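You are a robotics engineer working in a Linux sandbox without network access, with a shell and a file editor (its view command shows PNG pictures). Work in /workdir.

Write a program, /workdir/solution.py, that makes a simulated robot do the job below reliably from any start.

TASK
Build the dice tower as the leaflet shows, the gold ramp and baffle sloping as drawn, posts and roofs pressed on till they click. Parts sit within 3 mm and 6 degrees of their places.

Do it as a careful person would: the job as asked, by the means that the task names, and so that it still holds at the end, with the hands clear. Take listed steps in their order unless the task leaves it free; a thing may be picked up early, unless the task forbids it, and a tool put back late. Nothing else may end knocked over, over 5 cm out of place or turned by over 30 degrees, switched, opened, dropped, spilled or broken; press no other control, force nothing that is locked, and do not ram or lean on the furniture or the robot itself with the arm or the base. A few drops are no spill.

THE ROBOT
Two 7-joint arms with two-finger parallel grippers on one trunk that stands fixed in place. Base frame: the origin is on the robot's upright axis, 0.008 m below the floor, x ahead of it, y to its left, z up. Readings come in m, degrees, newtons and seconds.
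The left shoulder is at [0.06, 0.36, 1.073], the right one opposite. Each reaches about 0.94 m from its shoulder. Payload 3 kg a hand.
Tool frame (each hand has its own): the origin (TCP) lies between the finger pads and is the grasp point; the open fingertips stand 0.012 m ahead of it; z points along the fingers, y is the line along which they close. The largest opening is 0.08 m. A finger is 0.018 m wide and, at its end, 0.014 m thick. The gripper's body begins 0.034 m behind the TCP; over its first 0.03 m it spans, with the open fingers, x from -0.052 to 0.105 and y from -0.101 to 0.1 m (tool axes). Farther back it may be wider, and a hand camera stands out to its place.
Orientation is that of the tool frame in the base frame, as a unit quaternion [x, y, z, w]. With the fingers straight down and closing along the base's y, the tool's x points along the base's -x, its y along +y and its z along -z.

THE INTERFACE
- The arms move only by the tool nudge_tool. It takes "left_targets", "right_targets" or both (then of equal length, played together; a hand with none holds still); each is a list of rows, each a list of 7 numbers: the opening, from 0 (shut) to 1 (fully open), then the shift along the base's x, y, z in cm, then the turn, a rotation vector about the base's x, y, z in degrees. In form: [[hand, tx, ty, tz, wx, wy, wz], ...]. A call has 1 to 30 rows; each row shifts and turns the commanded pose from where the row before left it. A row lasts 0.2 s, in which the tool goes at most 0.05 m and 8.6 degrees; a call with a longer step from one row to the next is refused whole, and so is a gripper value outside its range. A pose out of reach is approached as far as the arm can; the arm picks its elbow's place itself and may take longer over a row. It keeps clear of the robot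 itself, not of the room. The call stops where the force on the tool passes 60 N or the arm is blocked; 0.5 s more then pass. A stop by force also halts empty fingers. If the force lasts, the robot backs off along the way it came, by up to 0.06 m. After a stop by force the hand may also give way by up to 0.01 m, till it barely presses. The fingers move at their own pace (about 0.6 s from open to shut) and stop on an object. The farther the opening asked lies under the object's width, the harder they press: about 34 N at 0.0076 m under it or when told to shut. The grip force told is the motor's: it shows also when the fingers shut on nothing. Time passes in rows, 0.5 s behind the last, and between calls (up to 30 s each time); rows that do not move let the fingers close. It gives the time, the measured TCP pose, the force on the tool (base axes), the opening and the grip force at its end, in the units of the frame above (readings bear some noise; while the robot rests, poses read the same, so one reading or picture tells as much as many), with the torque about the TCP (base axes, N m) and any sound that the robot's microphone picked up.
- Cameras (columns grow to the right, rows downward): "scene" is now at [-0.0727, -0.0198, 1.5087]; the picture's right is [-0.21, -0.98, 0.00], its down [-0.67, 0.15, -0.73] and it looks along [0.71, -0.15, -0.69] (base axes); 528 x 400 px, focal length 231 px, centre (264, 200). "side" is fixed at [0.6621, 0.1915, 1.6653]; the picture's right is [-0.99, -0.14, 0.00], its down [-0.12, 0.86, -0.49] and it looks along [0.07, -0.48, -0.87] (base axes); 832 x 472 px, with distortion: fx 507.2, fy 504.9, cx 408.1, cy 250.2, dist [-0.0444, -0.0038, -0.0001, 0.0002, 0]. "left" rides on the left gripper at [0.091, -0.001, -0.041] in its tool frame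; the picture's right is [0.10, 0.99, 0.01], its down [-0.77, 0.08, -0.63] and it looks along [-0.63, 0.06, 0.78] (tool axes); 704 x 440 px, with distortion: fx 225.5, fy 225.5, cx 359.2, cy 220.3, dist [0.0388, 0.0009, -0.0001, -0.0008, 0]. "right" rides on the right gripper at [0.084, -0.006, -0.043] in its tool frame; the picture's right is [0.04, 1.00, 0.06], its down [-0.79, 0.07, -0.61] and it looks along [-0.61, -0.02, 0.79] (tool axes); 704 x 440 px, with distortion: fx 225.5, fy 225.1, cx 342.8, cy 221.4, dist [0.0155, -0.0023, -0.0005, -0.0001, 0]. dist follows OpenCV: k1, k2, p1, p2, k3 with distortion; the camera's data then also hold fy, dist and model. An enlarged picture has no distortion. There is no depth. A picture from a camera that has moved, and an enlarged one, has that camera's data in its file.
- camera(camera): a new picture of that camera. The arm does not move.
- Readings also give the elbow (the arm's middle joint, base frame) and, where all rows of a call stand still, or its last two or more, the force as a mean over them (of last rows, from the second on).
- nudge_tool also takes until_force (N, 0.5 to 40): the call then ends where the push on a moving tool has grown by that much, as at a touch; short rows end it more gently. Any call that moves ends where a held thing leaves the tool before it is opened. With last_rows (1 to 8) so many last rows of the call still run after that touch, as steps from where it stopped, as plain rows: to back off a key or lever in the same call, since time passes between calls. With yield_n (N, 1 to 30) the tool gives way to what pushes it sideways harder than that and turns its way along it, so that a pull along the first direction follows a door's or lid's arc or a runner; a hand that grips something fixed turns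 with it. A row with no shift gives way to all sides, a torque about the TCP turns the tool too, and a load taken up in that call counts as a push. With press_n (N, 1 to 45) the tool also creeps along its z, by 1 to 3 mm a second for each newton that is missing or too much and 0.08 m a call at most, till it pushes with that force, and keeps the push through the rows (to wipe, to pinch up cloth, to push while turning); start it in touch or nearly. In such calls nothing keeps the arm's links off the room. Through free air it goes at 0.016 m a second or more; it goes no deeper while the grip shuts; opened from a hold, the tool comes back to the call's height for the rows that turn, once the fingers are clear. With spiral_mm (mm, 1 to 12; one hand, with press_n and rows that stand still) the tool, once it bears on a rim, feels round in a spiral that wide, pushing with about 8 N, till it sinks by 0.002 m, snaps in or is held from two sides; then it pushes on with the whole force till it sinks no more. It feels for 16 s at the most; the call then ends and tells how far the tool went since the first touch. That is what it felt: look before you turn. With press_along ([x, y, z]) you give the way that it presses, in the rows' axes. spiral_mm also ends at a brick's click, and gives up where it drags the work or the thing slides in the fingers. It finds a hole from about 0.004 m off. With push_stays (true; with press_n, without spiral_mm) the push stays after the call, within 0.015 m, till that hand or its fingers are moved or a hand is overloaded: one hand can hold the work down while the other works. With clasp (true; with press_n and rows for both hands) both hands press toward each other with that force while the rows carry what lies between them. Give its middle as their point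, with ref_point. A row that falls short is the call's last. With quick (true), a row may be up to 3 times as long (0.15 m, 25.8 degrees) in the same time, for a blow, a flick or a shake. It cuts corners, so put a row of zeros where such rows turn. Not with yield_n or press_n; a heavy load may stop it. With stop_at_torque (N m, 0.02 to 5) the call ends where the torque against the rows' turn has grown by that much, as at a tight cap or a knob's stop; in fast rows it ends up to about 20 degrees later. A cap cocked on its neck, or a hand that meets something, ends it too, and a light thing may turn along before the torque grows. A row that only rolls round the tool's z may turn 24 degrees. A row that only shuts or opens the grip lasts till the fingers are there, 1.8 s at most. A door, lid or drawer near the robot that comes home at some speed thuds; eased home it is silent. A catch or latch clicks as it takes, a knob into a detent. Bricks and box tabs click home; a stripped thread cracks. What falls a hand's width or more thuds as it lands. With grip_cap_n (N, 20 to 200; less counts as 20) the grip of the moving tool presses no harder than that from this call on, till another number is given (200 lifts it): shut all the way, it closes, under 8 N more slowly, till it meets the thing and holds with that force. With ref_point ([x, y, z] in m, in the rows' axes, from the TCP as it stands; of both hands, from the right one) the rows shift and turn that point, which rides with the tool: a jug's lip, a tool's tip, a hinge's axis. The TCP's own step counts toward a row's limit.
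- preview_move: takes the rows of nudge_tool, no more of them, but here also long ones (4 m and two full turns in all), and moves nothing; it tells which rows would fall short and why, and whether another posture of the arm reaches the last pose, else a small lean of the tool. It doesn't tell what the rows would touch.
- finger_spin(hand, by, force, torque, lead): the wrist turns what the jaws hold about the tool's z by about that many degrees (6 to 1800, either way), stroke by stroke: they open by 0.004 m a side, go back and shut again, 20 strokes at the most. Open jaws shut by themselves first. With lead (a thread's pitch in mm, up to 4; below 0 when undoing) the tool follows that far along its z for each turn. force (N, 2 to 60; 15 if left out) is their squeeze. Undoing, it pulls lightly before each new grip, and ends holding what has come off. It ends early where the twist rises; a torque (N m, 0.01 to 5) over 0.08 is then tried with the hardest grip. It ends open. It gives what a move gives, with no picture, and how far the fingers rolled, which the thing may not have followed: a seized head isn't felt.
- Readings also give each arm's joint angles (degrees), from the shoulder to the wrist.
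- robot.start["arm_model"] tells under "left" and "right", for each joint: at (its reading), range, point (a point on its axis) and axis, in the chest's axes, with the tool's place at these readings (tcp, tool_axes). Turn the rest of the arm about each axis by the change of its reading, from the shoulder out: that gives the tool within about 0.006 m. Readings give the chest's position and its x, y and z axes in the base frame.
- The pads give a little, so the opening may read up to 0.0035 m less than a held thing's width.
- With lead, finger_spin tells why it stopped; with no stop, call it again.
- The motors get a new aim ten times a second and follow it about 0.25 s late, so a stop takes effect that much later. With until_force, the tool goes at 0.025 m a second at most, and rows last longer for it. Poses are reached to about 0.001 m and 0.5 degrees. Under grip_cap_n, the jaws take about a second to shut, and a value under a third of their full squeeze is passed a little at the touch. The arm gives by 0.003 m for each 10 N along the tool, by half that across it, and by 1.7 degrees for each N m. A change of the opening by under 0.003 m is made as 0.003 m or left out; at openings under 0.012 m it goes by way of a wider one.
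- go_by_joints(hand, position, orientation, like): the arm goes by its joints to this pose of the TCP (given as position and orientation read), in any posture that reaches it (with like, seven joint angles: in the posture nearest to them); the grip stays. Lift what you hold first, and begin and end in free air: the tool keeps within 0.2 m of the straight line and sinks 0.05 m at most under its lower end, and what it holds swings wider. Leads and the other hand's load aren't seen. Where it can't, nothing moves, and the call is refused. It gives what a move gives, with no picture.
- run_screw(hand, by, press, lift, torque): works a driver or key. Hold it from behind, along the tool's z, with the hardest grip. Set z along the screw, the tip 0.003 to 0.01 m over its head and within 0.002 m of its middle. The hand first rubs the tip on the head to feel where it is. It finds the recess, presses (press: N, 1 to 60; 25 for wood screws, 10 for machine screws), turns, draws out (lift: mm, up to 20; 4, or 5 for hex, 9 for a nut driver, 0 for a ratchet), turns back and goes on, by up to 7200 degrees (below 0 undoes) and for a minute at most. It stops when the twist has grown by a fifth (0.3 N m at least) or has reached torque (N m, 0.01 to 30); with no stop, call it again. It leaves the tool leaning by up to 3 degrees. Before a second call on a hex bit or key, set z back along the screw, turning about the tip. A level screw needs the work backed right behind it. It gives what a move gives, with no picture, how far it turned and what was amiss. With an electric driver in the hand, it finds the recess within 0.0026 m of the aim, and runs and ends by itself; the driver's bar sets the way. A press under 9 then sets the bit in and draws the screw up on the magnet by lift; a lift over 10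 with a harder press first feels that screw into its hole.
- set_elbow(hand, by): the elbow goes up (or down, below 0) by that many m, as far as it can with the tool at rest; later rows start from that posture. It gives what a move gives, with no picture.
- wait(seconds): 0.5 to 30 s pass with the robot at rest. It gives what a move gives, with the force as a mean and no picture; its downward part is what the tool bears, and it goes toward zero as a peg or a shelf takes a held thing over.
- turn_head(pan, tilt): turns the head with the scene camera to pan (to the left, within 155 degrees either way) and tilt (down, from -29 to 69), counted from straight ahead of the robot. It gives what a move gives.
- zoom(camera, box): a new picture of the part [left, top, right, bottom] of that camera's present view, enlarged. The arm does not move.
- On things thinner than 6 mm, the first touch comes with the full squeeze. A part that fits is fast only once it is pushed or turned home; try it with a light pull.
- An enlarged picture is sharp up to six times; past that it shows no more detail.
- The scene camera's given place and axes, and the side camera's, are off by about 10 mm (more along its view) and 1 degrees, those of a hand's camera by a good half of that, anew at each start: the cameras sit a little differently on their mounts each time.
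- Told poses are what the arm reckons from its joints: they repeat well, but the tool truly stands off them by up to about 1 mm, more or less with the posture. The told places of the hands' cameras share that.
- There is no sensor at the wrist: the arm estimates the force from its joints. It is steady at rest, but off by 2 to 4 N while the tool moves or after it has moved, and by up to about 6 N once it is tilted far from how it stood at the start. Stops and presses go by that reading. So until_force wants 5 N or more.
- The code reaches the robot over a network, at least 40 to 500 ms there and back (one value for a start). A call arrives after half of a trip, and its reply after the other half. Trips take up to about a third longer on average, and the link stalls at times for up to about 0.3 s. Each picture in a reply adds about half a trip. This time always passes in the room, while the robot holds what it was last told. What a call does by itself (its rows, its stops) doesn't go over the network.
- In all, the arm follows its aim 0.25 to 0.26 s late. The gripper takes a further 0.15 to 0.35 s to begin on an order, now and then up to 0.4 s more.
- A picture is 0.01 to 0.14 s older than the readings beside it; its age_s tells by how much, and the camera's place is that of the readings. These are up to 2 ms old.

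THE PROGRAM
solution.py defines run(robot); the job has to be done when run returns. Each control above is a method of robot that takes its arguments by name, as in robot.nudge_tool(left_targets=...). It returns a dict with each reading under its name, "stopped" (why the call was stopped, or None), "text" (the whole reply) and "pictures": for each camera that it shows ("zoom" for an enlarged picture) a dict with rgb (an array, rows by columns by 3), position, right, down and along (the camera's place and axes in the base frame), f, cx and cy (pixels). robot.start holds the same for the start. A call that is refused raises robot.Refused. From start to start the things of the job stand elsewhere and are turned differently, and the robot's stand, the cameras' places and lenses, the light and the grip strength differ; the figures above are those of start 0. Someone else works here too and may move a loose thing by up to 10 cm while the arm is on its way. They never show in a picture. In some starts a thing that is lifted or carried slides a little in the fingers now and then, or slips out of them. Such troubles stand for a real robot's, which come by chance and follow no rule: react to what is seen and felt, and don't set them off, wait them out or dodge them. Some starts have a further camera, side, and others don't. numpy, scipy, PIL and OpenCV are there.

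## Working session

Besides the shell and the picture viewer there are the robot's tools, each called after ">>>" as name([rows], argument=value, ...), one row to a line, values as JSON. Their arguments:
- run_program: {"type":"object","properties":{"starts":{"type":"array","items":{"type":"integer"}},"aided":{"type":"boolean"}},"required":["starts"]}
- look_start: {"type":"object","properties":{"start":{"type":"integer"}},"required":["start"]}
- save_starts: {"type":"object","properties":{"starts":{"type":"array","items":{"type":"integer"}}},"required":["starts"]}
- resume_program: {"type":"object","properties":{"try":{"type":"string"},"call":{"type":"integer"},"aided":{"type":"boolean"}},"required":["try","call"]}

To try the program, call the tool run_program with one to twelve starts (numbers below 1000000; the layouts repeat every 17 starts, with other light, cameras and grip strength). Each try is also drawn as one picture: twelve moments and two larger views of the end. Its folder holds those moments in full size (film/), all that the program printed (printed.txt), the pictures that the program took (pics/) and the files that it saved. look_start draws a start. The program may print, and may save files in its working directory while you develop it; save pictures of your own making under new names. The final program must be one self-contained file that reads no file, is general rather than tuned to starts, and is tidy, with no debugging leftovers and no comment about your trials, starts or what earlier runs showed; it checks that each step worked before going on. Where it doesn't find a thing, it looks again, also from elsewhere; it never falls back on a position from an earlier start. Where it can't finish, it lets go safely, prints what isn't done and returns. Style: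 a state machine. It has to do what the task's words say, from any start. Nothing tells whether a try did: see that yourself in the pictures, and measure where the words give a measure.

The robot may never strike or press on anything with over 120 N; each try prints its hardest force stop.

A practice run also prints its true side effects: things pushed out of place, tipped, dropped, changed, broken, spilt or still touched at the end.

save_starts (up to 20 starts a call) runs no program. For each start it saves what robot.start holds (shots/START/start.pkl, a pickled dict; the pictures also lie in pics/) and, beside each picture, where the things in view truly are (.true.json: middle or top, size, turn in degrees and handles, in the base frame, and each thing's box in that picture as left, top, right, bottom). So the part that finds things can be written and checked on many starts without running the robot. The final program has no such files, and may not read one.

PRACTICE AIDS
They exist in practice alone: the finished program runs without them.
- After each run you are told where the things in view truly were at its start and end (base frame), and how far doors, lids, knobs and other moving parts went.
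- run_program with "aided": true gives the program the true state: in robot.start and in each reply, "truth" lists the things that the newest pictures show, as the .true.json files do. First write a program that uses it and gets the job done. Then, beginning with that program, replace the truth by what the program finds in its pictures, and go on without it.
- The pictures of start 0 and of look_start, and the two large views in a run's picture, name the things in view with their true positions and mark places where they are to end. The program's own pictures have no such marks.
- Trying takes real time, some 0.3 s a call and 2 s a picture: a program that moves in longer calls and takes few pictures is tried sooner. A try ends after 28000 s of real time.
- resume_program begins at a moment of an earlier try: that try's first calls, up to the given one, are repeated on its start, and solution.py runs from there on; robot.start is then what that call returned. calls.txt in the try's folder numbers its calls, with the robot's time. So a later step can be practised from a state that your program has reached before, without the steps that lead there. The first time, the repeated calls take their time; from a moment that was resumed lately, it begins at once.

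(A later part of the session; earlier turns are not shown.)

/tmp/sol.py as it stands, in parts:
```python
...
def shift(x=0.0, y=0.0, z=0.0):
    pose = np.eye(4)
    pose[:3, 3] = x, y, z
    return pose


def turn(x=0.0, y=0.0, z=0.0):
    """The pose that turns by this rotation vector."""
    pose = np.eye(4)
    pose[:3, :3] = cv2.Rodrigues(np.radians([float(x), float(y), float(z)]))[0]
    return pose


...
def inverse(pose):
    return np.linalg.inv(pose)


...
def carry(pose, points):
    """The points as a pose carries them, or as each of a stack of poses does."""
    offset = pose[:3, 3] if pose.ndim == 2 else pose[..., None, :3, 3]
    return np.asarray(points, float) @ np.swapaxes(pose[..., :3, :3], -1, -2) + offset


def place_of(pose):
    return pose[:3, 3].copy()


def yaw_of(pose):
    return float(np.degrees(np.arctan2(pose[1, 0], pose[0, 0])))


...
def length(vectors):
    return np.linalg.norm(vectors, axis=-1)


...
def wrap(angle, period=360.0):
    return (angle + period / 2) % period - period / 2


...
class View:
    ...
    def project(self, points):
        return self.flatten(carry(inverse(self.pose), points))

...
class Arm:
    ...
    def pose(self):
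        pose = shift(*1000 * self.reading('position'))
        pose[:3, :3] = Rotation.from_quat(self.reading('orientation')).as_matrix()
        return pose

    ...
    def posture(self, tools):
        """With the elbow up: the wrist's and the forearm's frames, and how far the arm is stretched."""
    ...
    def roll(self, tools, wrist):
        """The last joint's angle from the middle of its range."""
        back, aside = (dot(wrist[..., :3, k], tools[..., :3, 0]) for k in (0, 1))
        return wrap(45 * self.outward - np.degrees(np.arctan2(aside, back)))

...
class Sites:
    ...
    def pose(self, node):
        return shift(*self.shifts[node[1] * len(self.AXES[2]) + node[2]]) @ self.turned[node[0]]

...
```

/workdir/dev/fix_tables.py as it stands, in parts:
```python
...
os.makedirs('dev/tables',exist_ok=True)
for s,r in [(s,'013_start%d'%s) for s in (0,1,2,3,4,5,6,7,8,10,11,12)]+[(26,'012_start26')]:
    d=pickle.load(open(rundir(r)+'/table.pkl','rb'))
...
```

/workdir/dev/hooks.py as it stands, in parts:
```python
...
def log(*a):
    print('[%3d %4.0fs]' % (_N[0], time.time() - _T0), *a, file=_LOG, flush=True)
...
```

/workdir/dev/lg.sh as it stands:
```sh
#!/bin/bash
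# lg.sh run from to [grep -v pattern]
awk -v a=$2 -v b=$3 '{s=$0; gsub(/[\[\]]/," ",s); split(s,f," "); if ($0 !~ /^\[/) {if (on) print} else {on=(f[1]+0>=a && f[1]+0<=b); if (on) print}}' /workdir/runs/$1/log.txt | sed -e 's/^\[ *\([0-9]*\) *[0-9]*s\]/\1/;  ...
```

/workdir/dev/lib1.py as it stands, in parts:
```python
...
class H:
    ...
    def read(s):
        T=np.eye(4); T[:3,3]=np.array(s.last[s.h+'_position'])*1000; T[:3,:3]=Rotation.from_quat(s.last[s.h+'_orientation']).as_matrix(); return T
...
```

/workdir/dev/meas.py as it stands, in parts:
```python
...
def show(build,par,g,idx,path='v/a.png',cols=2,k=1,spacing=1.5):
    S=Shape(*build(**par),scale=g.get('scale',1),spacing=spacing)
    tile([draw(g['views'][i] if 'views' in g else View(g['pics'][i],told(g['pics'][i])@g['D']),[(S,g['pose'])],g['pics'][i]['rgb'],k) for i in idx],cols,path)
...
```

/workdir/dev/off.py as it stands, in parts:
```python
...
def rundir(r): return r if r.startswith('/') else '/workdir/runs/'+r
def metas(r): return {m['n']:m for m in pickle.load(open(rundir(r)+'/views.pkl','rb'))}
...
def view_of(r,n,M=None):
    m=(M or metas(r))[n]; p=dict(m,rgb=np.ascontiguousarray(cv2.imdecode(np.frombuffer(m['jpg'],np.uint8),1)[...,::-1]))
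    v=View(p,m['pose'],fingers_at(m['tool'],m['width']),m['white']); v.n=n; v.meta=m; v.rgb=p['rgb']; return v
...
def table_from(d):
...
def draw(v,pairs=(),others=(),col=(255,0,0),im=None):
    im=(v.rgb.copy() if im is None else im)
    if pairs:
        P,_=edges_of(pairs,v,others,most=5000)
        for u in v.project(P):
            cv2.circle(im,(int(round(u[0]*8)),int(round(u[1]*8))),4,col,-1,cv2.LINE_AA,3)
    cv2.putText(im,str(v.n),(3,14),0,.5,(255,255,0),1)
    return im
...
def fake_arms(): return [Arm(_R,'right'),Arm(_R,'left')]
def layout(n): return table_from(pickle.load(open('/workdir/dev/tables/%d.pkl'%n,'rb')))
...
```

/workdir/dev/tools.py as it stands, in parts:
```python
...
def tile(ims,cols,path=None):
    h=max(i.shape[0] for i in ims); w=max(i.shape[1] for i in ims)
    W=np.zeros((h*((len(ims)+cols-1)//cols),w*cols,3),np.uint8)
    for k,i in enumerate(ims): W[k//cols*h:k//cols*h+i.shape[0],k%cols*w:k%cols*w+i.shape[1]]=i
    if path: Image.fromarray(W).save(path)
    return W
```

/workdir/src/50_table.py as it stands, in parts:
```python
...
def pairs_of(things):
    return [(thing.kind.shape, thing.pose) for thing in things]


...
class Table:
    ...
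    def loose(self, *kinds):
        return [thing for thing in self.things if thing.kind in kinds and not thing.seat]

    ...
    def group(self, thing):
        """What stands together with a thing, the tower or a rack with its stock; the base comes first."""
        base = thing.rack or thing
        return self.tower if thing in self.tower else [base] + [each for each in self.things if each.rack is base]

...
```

```bash
cd /workdir && cat >> dev/off.py <<'E'
def shown(r,ns,cols=3,out='/tmp/v.png',overlay=True,k=1.0):
    M=metas(r); ims=[]
    for n in ns:
        v=view_of(r,n,M); t=table_from(M[n]['table']) if 'table' in M[n] and overlay else None
        im=draw(v,pairs_of(t.things) if t else ())
        ims.append(cv2.resize(im,None,fx=k,fy=k,interpolation=cv2.INTER_AREA))
    tile(ims,cols,out)
E
cat > dev/show.py <<'E'
exec(open('/workdir/dev/off.py').read())
# show.py run overlay(0/1) cols n...
shown(sys.argv[1],list(map(int,sys.argv[4:])),int(sys.argv[3]),overlay=sys.argv[2]=='1')
E
python3 dev/show.py 015_start0 1 2 355 362 365 366
```

```text
(no output)
```

View /tmp/v.png

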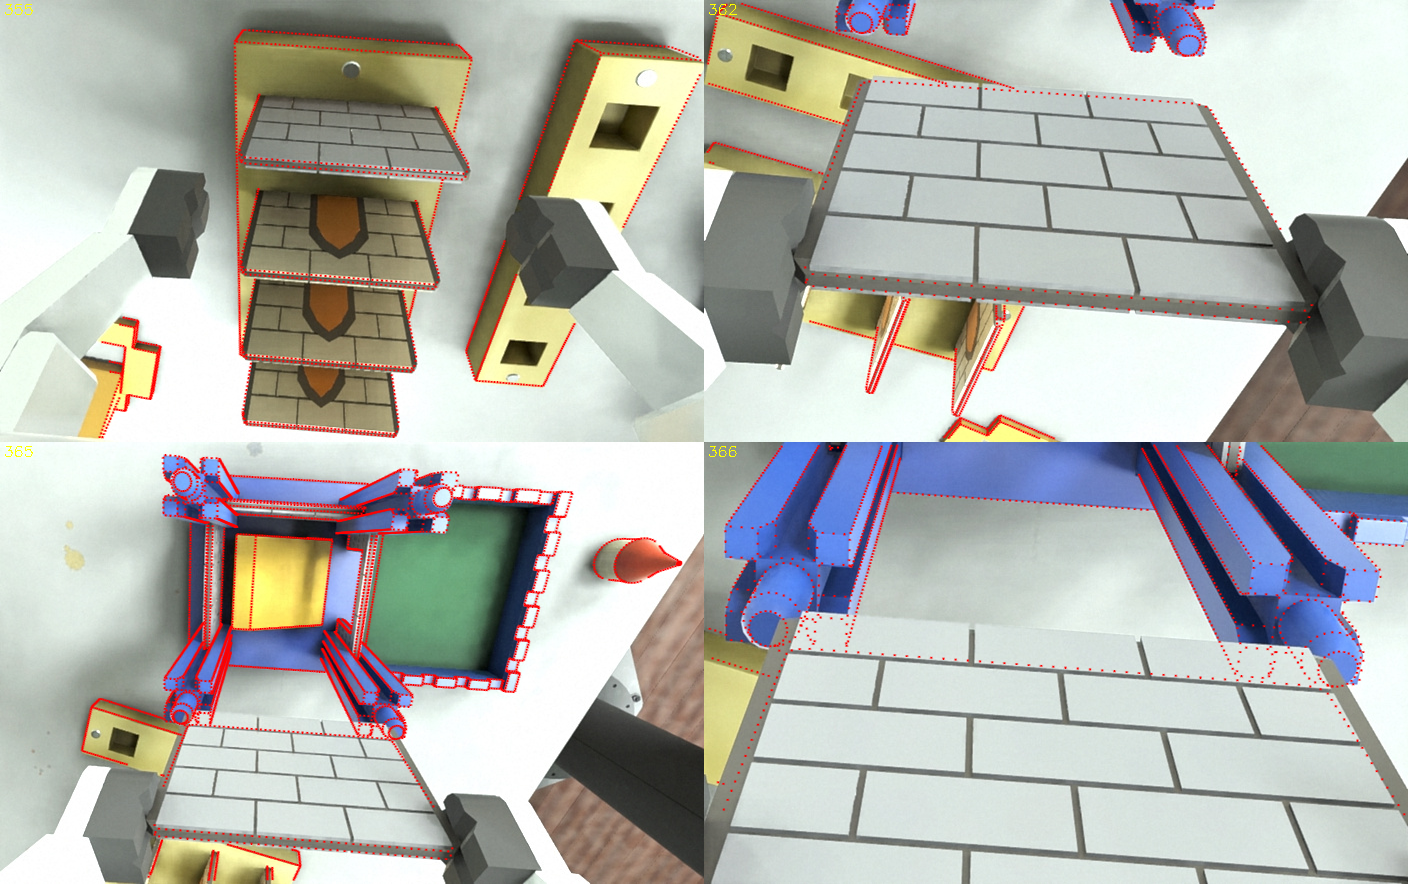

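```bash
cd /workdir && grep -h -A2 'TAKE.*wall.*width 6' runs/015_start{6,9}/log.txt | grep -v '^--' | cut -c1-60 | paste - - - | sed 's/  */ /g' | cut -c1-150; python3 - <<'E'
exec(open('/workdir/dev/off.py').read())
import re
def rectify(v,pose,s,side,k=9):
    ys=np.arange(-36,36,1/k); zs=np.arange(53,-3,-1/k); Y,Z=np.meshgrid(ys,zs)
    P=carry(pose,np.stack([0*Y+2.1*side,Y*side,Z],-1).reshape(-1,3)*s)
    uv=v.project(P).reshape(*Y.shape,2).astype(np.float32)
    im=cv2.remap(v.rgb,uv,None,cv2.INTER_CUBIC)
    for y in range(-35,36,5): u=int((y+36)*k); cv2.line(im,(u,0),(u,8),(255,0,0)); cv2.putText(im,str(y),(u-8,20),0,.35,(255,0,0)); cv2.line(im,(u,im.shape[0]-8),(u,im.shape[0]),(255,0,0))
    for z in range(0,51,5): u=int((53-z)*k); cv2.line(im,(0,u),(40,u),(255,0,0)); cv2.putText(im,str(z),(0,u-2),0,.35,(255,0,0))
    return im
ims=[]
for r in ('015_start0','015_start6','015_start9'):
    M=metas(r); L=open(rundir(r)+'/log.txt').read()
    for m in re.finditer(r'TAKE (\w+ wall) by \w+ width 6\d lean (\S+).*?\[ *(\d+) +\d+s\] +in hand',L,re.S):
        n=int(m.group(3)); v=view_of(r,n,M); t=table_from(M[n]['table']); w=max(t.things,key=lambda x:x.pose[2,3])
        e=carry(inverse(w.pose),v.eye); print(r,n,m.group(1),m.group(2),e.round())
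        im=rectify(v,w.pose,t.kit.scale,np.sign(e[0])); cv2.putText(im,'%s %d'%(r,n),(50,40),0,.5,(255,0,0)); ims.append(im)
tile(ims[:6],3,'/tmp/v.png')
E
```

```text
[271 562s] TAKE gate wall by left width 65 lean +20 cost 6.	[274 567s] sight gate wall [ 0.78 -0.37 0.6 0.22] [0.8	[276 569s] sight gate wall [ 0.28 0
[550 956s] TAKE window wall by left width 65 lean +30 cost 	[553 961s] sight window wall [ 1.5 -0.36 0.04 0.25] [0	[555 963s] sight window wall [-1.12
[311 730s] TAKE plain wall by right width 66 lean -30 cost 	[313 734s] sight plain wall [-0.95 -0.34 0.14 0.04] [0.	[315 736s] sight plain wall [0.28 
[335 760s] TAKE plain wall by left width 66 lean -45 cost 1	[340 769s] sight plain wall [ 0.72 0.23 -0.11 -0.08] [0.	[342 771s] sight plain wall [-0.6
[496 1013s] TAKE window wall by right width 66 lean +15 cost	[498 1016s] sight window wall [-0.82 -0.09 -0.34 0.04] [0	[500 1018s] sight window wall [
015_start0 362 plain wall -15 [-63. -13. 111.]
015_start6 282 gate wall +20 [99. -2. 53.]
015_start6 561 window wall +30 [99. -2. 36.]
015_start9 324 plain wall -30 [ 59.  -7. 131.]
015_start9 350 plain wall -45 [ 32.  -0. 143.]
015_start9 509 window wall +15 [-101.    7.   64.]
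```

View /tmp/v.png

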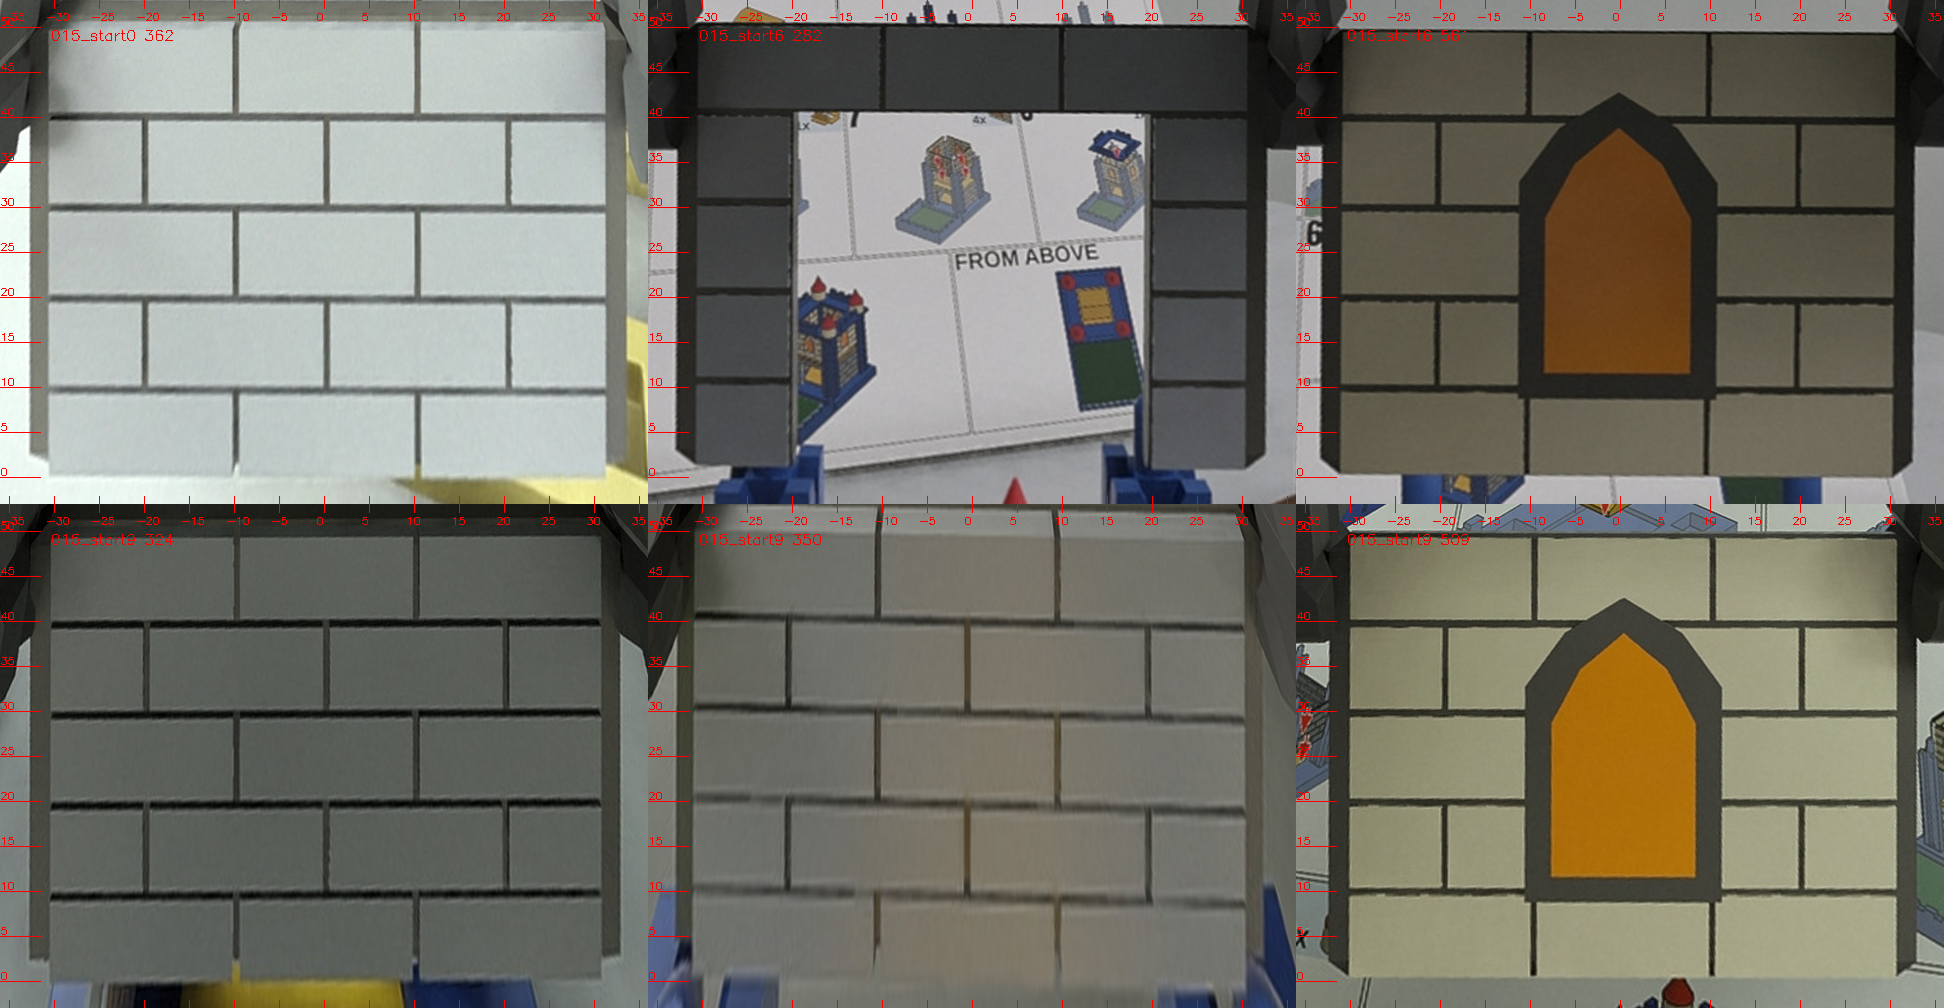

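```bash
cd /workdir && python3 dev/show.py 015_start6 1 3 138 141 142 506 509 510 653 656 657; dev/lg.sh 015_start6 500 510 | cut -c1-100
```

```text
503 grasped width 2.9/4.0 [-0.08 0. -0.38 0. -0.08 -0.] [0.8 -0.2 1.7]
504 FIT 
506 in hand [0.85 -0.21 -1.73 -0.13 -0.08 -0.42] [0.77, 0.57, 0.7, 0.7] w 2.9 T [-0.4 -0.5 1.3] yaw 
507 sight courtyard [0.11 -0.01 -0.08 0.09] [0.78 0.78 0.28] T [-0.4 -0.1 1.2] yaw -0.1 tilt 0/0.0
510 aim: hand [1.01 -0.03 -0.69 -0.21 -0.13 -0.72] tower [0.17 -0.2 0.44 0.07 0.07 -0.01] [0.84, 0.7
```

View /tmp/v.png

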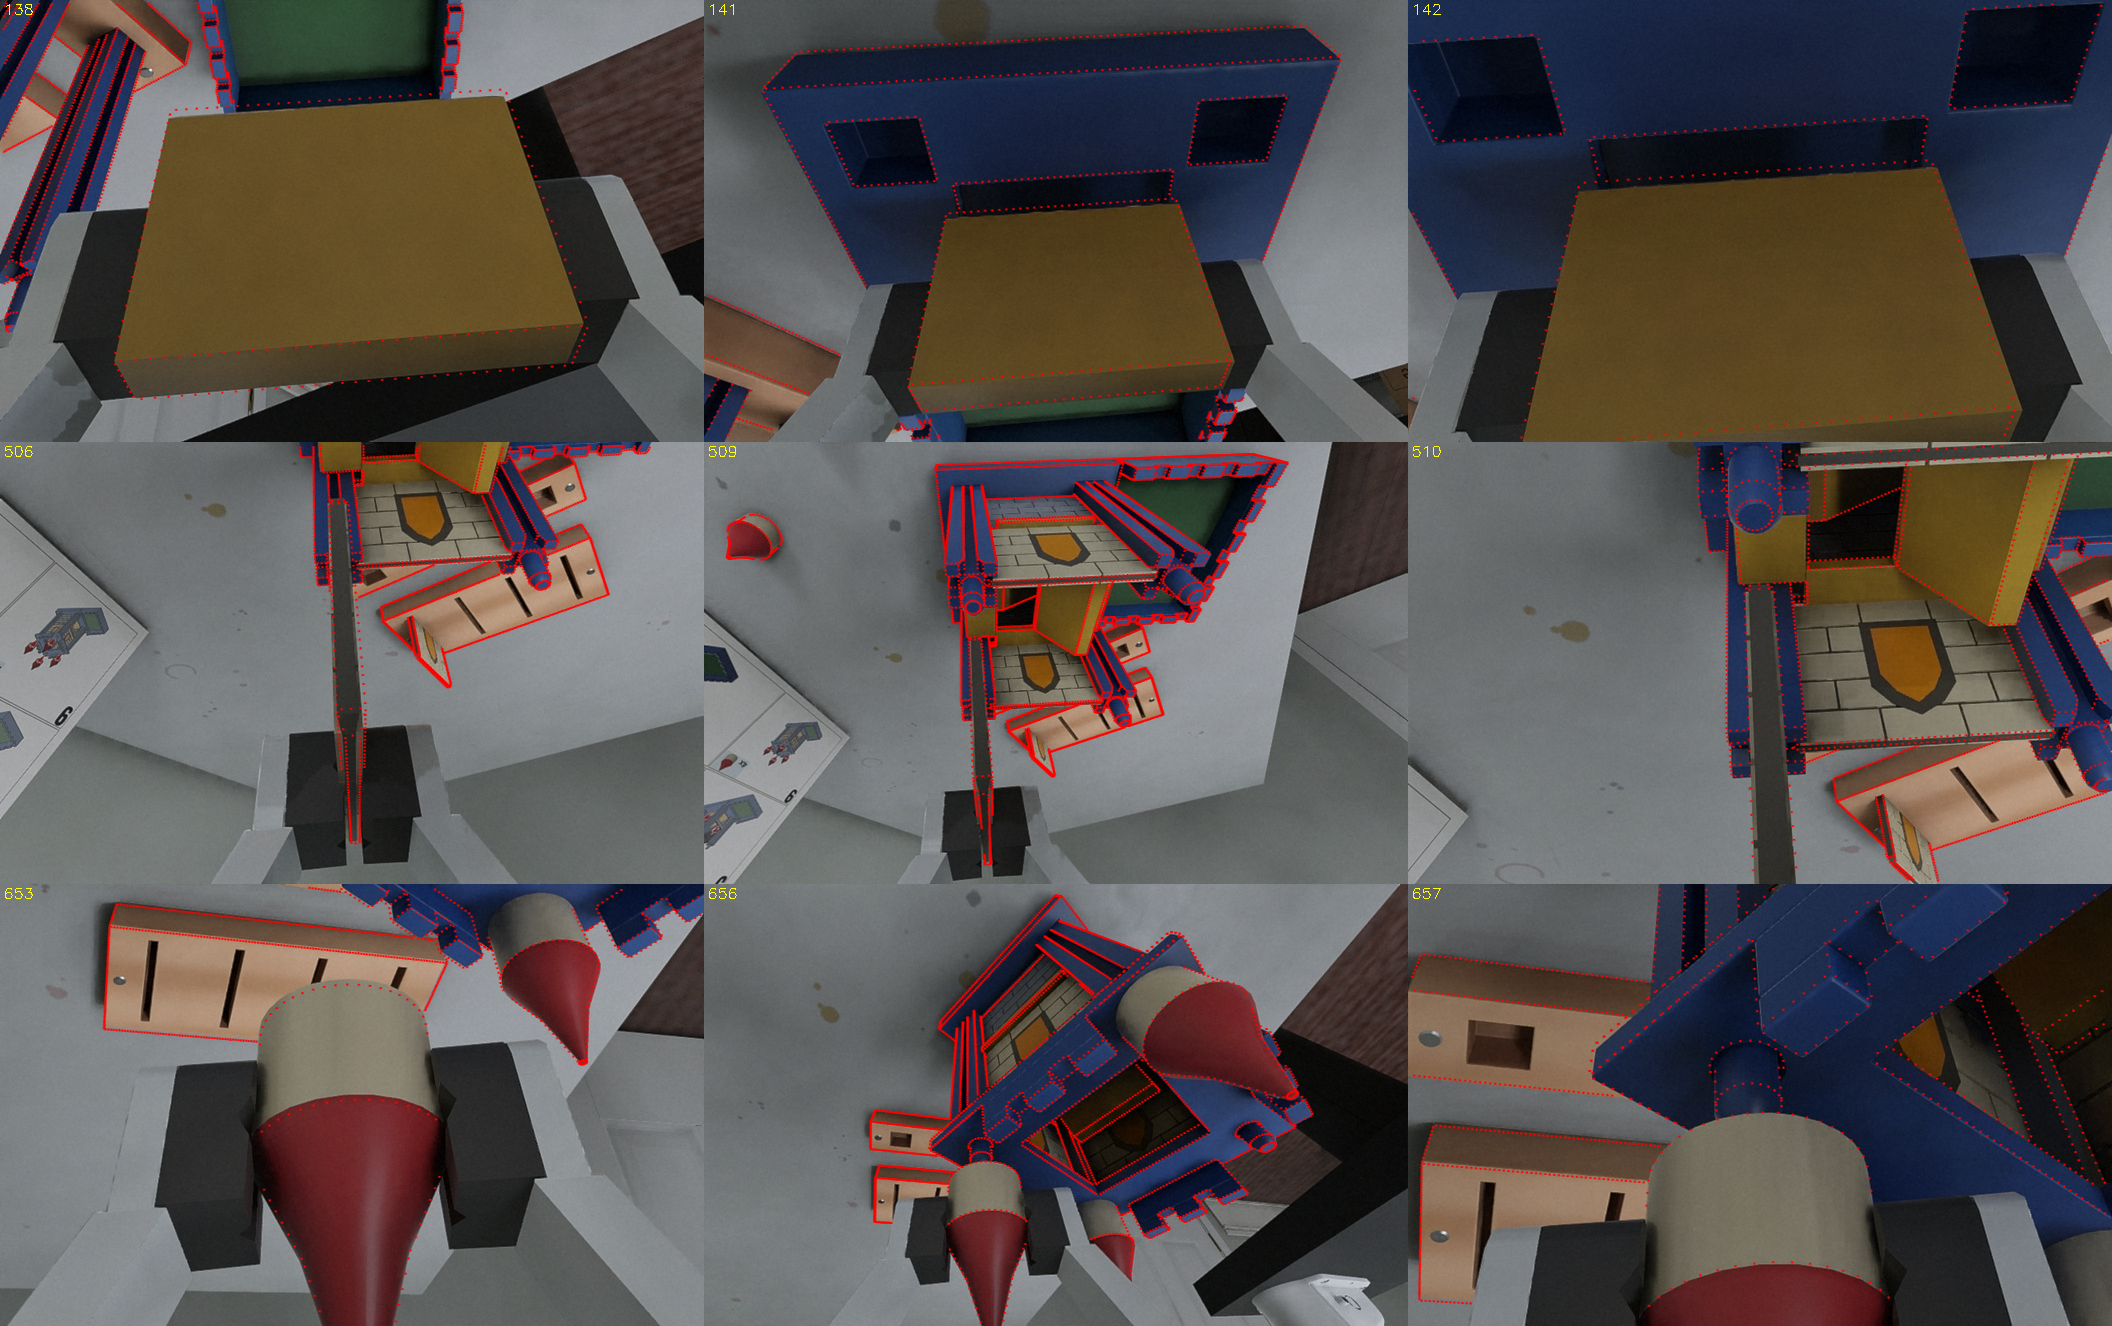

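```bash
cd /workdir && python3 dev/show.py 015_start5 1 2 77 79 && cp /tmp/v.png /tmp/v1.png; python3 dev/show.py 015_start9 1 2 635 637; cp /tmp/v.png /tmp/v2.png; ls runs/015_start5/film runs/015_start9/film | tr '\n' ' '; python3 - <<'E'
exec(open('/workdir/dev/off.py').read())
a=np.array(Image.open('/workdir/runs/015_start5/film.png').convert('RGB'))[600:]
b=np.array(Image.open('/workdir/runs/015_start9/film.png').convert('RGB'))[600:]
tile([np.array(Image.open('/tmp/v1.png')),a,np.array(Image.open('/tmp/v2.png')),b],1,'/tmp/v.png')
for r,n in(('015_start5',79),('015_start9',637)):
    m=metas(r)[n]; T=m['tool']; arm=fake_arms()[m['side']=='left']; w,f,s=arm.posture(T); print(place_of(T),T[:3,2],T[:3,1],s,arm.roll(T,w),f[:3,0]@T[:3,2])
E
```

```text
runs/015_start5/film: 00_0s.png 01_14s.png 02_36s.png 03_52s.png 04_66s.png 05_88s.png 06_128s.png 07_152s.png 08_171s.png 09_192s.png 10_229s.png 11_255s.png  runs/015_start9/film: 00_0s.png 01_26s.png 02_59s.png 03_143s.png 04_234s.png 05_328s.png 06_410s.png 07_507s.png 08_627s.png 09_817s.png 10_1006s.png 11_1230s.png [905.6 119.  802.2] [ 0.56 -0.31 -0.76] [ 0.67 -0.37  0.65] 701.2937551191536 -73.0120503080953 0.9446858080308761
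[ 891.1 -256.   801.5] [ 0.27  0.52 -0.81] [ 0.89 -0.46 -0.  ] 704.3241395876208 -139.55887217962206 0.6617839013670617
```

View /tmp/v.png

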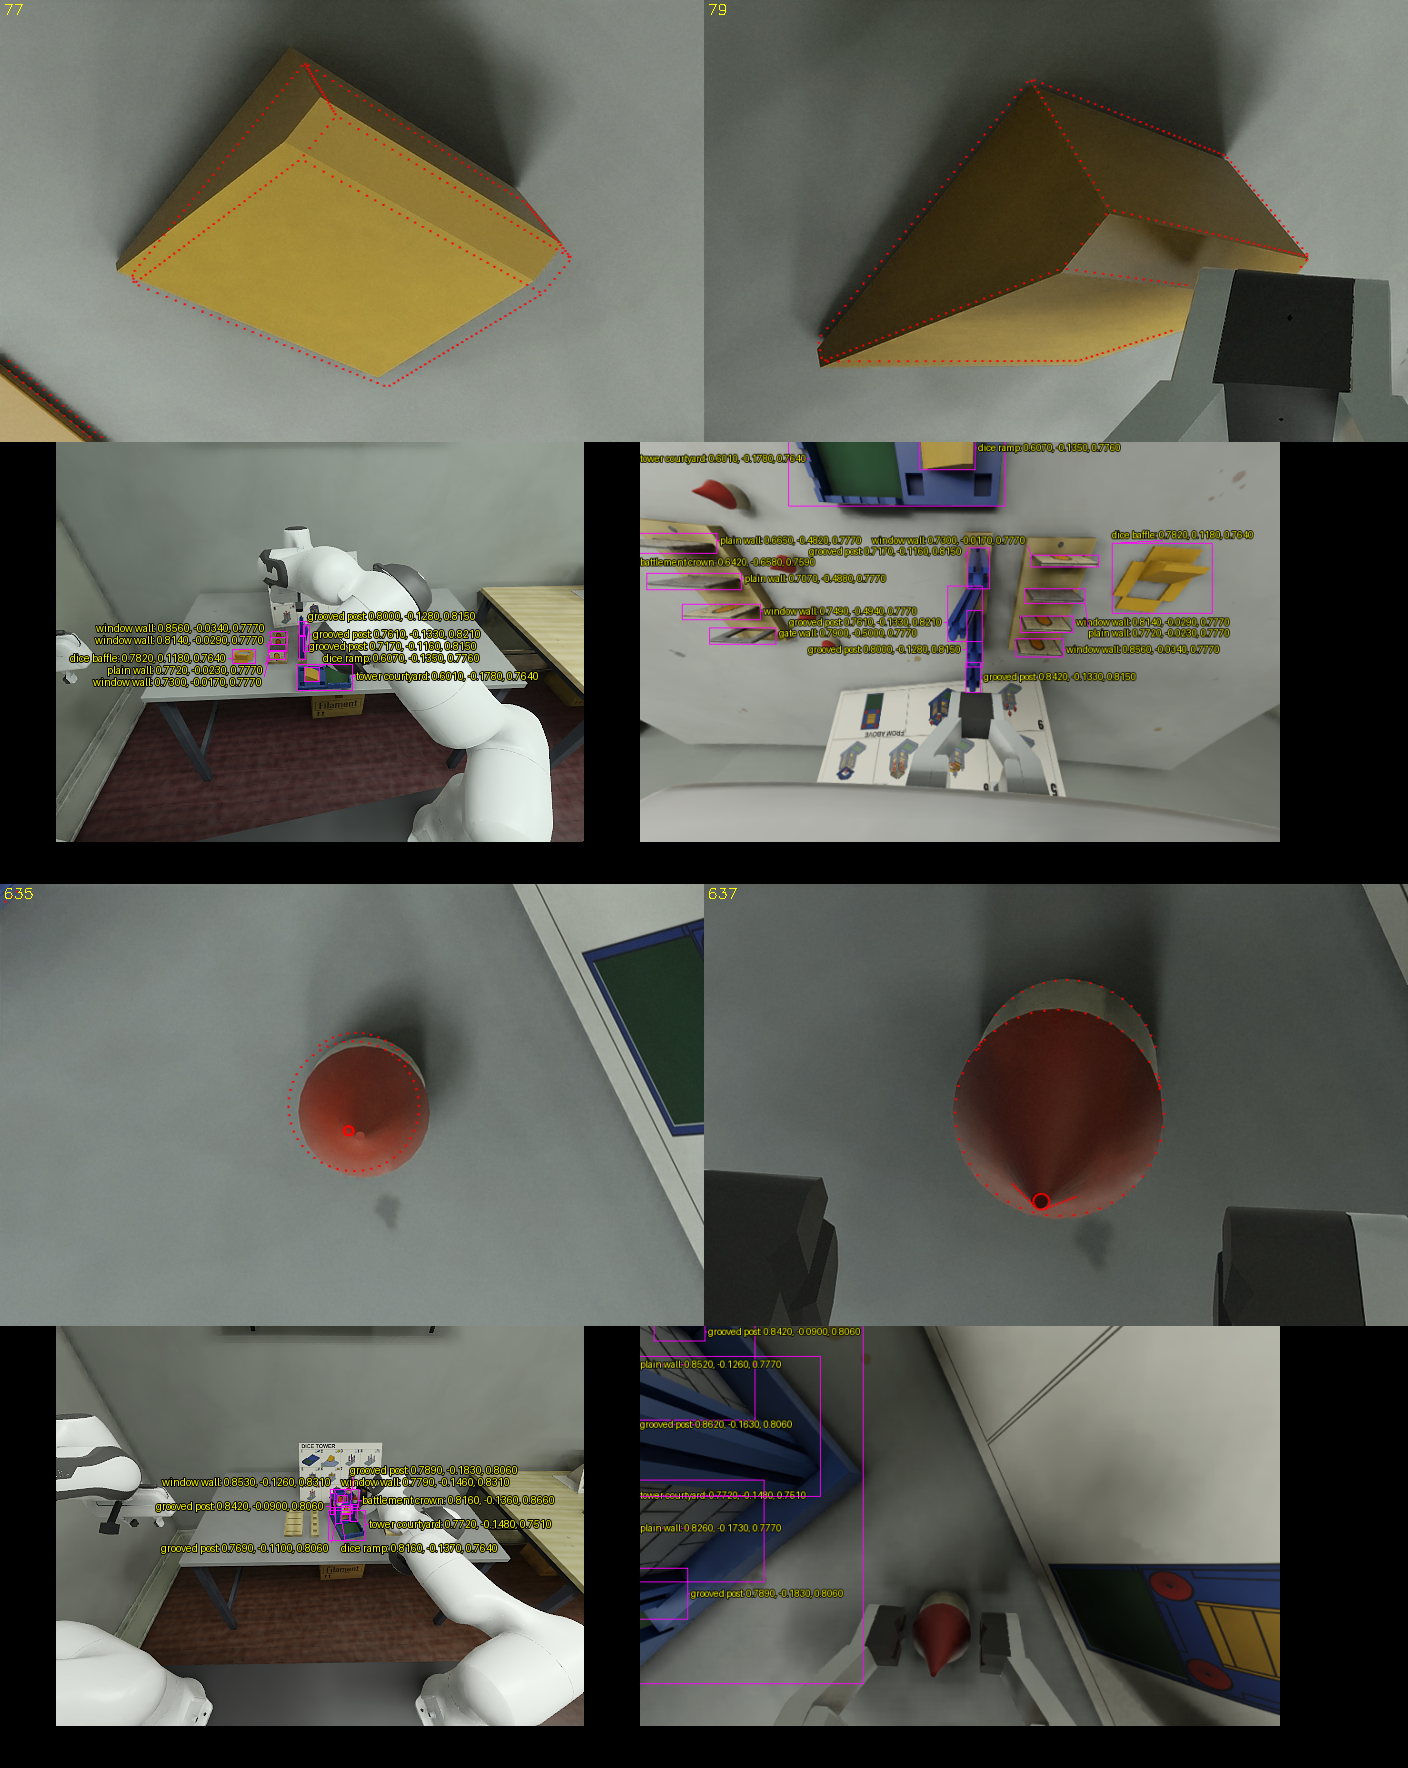

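```bash
cd /workdir && python3 - <<'E'
exec(open('/workdir/dev/off.py').read())
ims=[]
for n in (0,1,2,3,4,5,6,7,8,10,11,12):
    r='013_start%d'%n; t=layout(n); M=metas(r)
    rack=t.loose(t.kit.post_rack)[0].pose
    F=shift(*place_of(rack))@turn(z=wrap(yaw_of(rack),180))
    target=carry(F,[150,-120,0])
    wides=[k for k,m in M.items() if m['f']<300]
    k=min(wides,key=lambda k:length((place_of(M[k]['pose'])-target)[:2]*[.5,1])+1000*(M[k]['pose'][0,2]<.3))
    v=view_of(r,k,M)
    xs=np.arange(400,-100,-1.25); ys=np.arange(250,-500,-1.25); Y,X=np.meshgrid(ys,xs)
    uv=v.project(carry(F,np.stack([X,Y,0*X],-1).reshape(-1,3))).reshape(*X.shape,2).astype(np.float32)
    im=cv2.remap(v.rgb,uv,None,cv2.INTER_CUBIC)
    for x in range(0,400,50): u=int((400-x)/1.25); cv2.line(im,(0,u),(600,u),(255,0,0)); cv2.putText(im,str(x),(0,u-2),0,.4,(255,0,0))
    for y in range(-400,250,100): u=int((250-y)/1.25); cv2.line(im,(u,0),(u,200),(255,0,0)); cv2.putText(im,str(y),(u,12),0,.4,(255,0,0))
    cv2.putText(im,'%d front %.0f'%(n,carry(inverse(F),place_of(t.front))[0]),(40,390),0,.7,(255,255,0),2); ims.append(im)
tile(ims,3,'/tmp/v.png')
E
```

```text
(no output)
```

View /tmp/v.png

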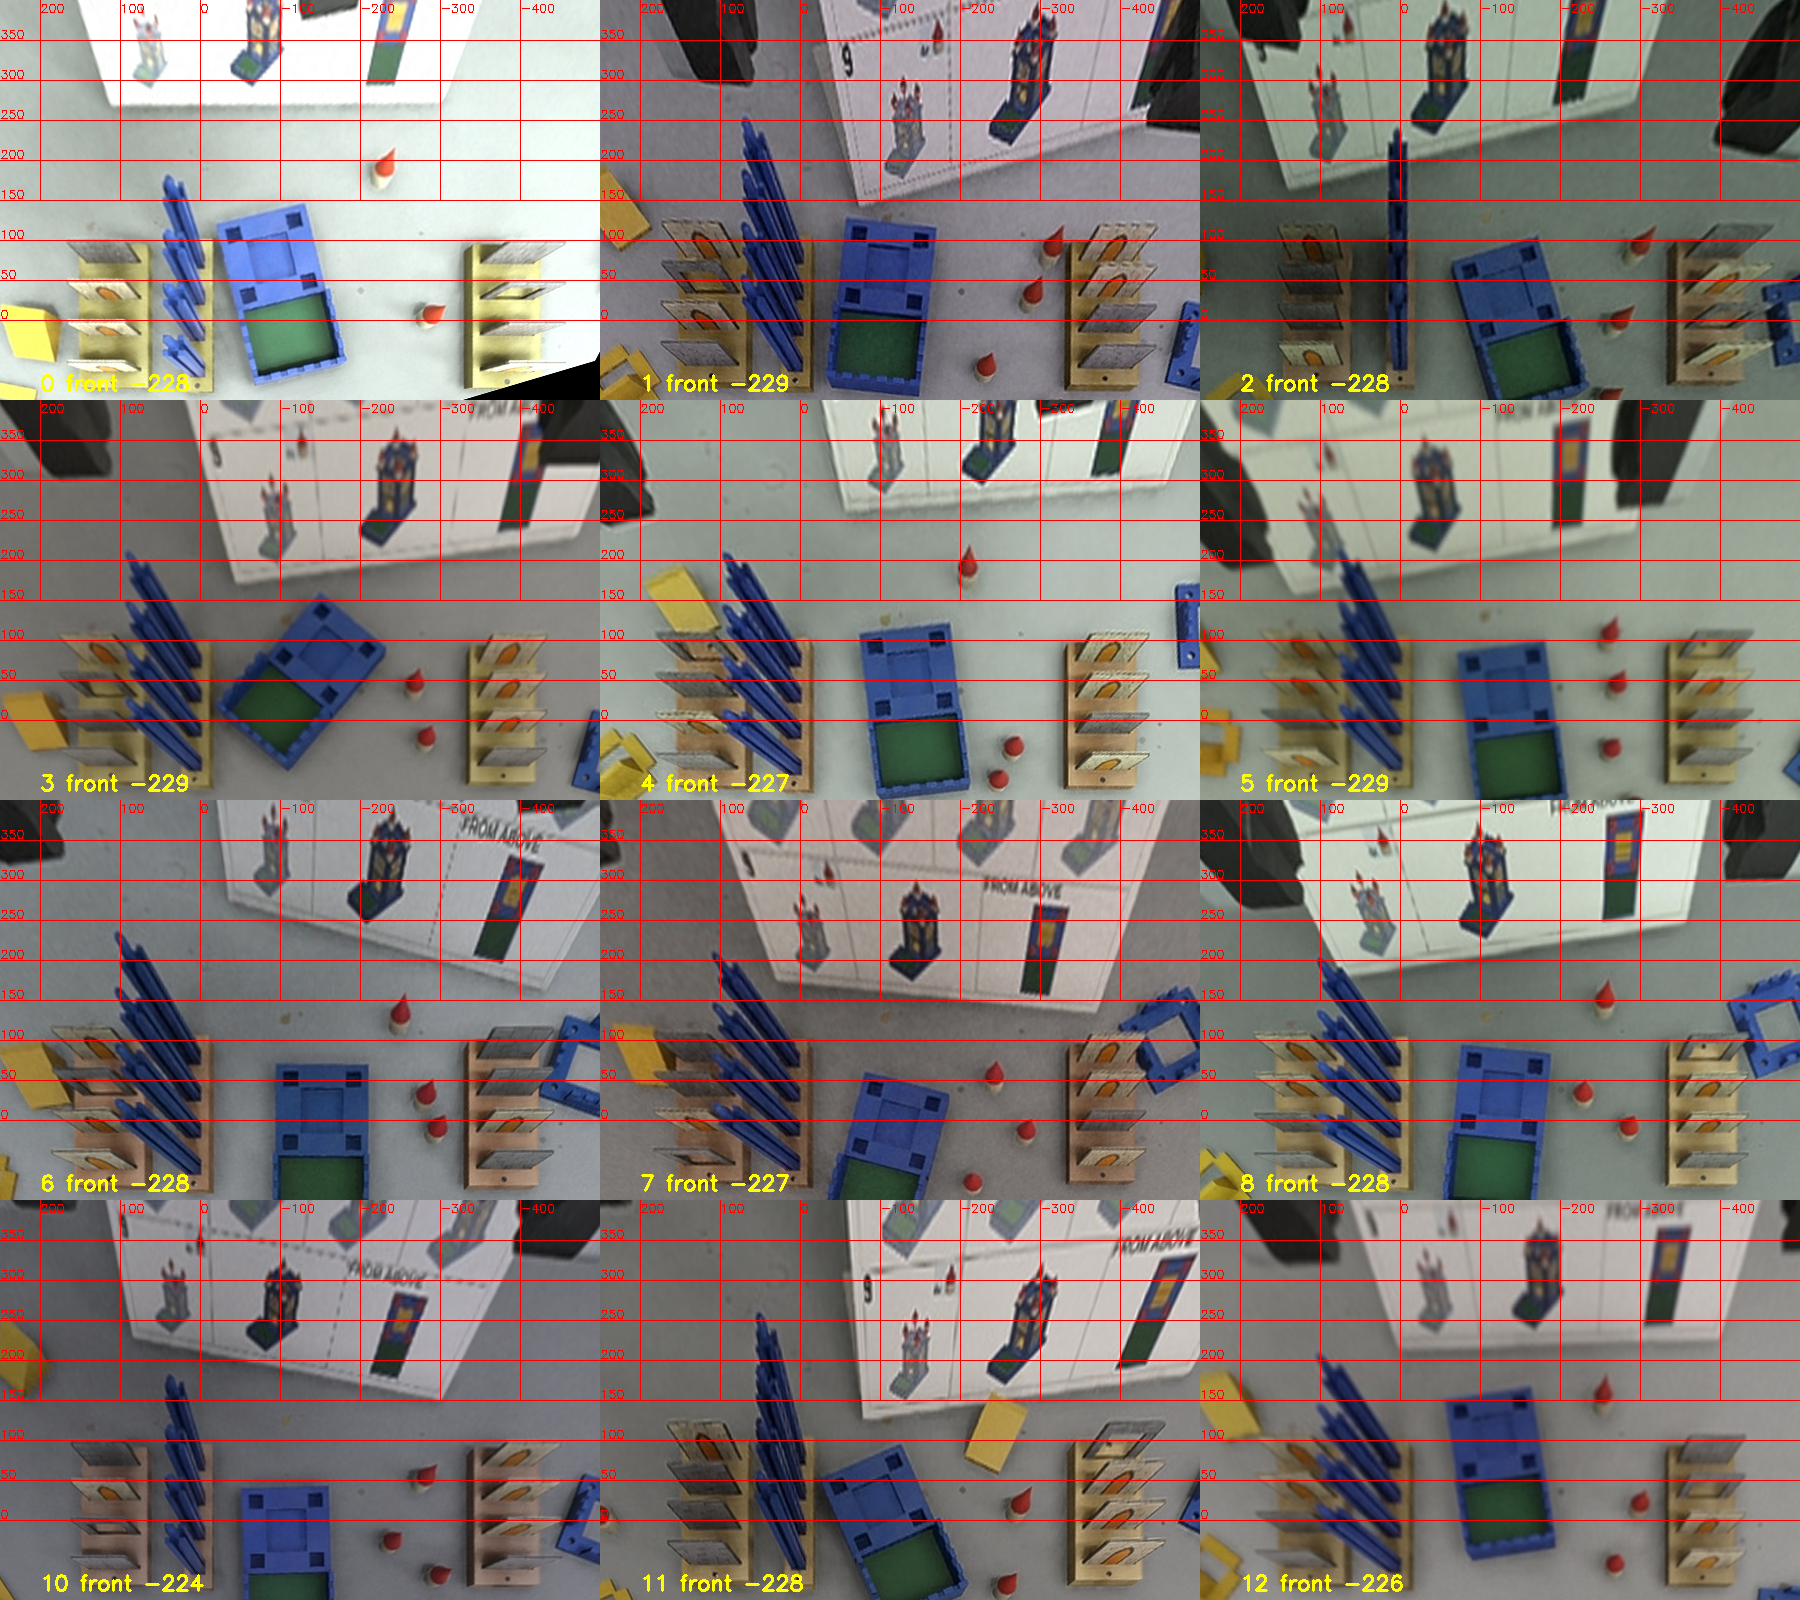

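```bash
cd /workdir && python3 - <<'E'
exec(open('/workdir/dev/off.py').read())
ims=[]
for r in ('013_start11','013_start10'):
    M=metas(r); wides=[k for k,m in M.items() if m['f']<300]; print(r,layout(int(r[9:])).kit.scale,[(k,place_of(M[k]['pose']).round().tolist()) for k in wides])
    for k in [wides[0],wides[1],wides[-1]]: ims.append(draw(view_of(r,k,M)))
tile(ims,3,'/tmp/v.png')
E
```

```text
013_start11 0.9479314457740299 [(9, [537.0, 229.0, 1115.0]), (18, [561.0, -226.0, 1090.0]), (20, [510.0, -96.0, 1090.0]), (32, [511.0, -568.0, 1090.0]), (38, [511.0, -336.0, 1091.0]), (44, [510.0, -96.0, 1090.0]), (49, [487.0, 99.0, 1114.0]), (66, [402.0, -148.0, 1045.0])]
013_start10 0.9384088585934091 [(9, [547.0, 239.0, 1097.0]), (18, [557.0, -232.0, 1106.0]), (20, [507.0, -102.0, 1106.0]), (32, [506.0, -574.0, 1107.0]), (40, [506.0, -342.0, 1105.0]), (48, [506.0, -101.0, 1106.0]), (54, [499.0, 110.0, 1098.0]), (60, [497.0, 349.0, 1098.0]), (64, [497.0, 579.0, 1097.0]), (67, [616.0, -471.0, 1106.0]), (70, [617.0, -233.0, 1105.0]), (74, [617.0, -31.0, 1106.0]), (80, [607.0, 39.0, 1098.0]), (85, [607.0, 241.0, 1097.0]), (89, [608.0, 479.0, 1098.0]), (93, [427.0, -472.0, 1106.0]), (98, [426.0, -232.0, 1105.0]), (102, [427.0, -32.0, 1105.0]), (108, [417.0, 39.0, 1098.0]), (110, [418.0, 240.0, 1098.0]), (112, [417.0, 480.0, 1098.0])]
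```

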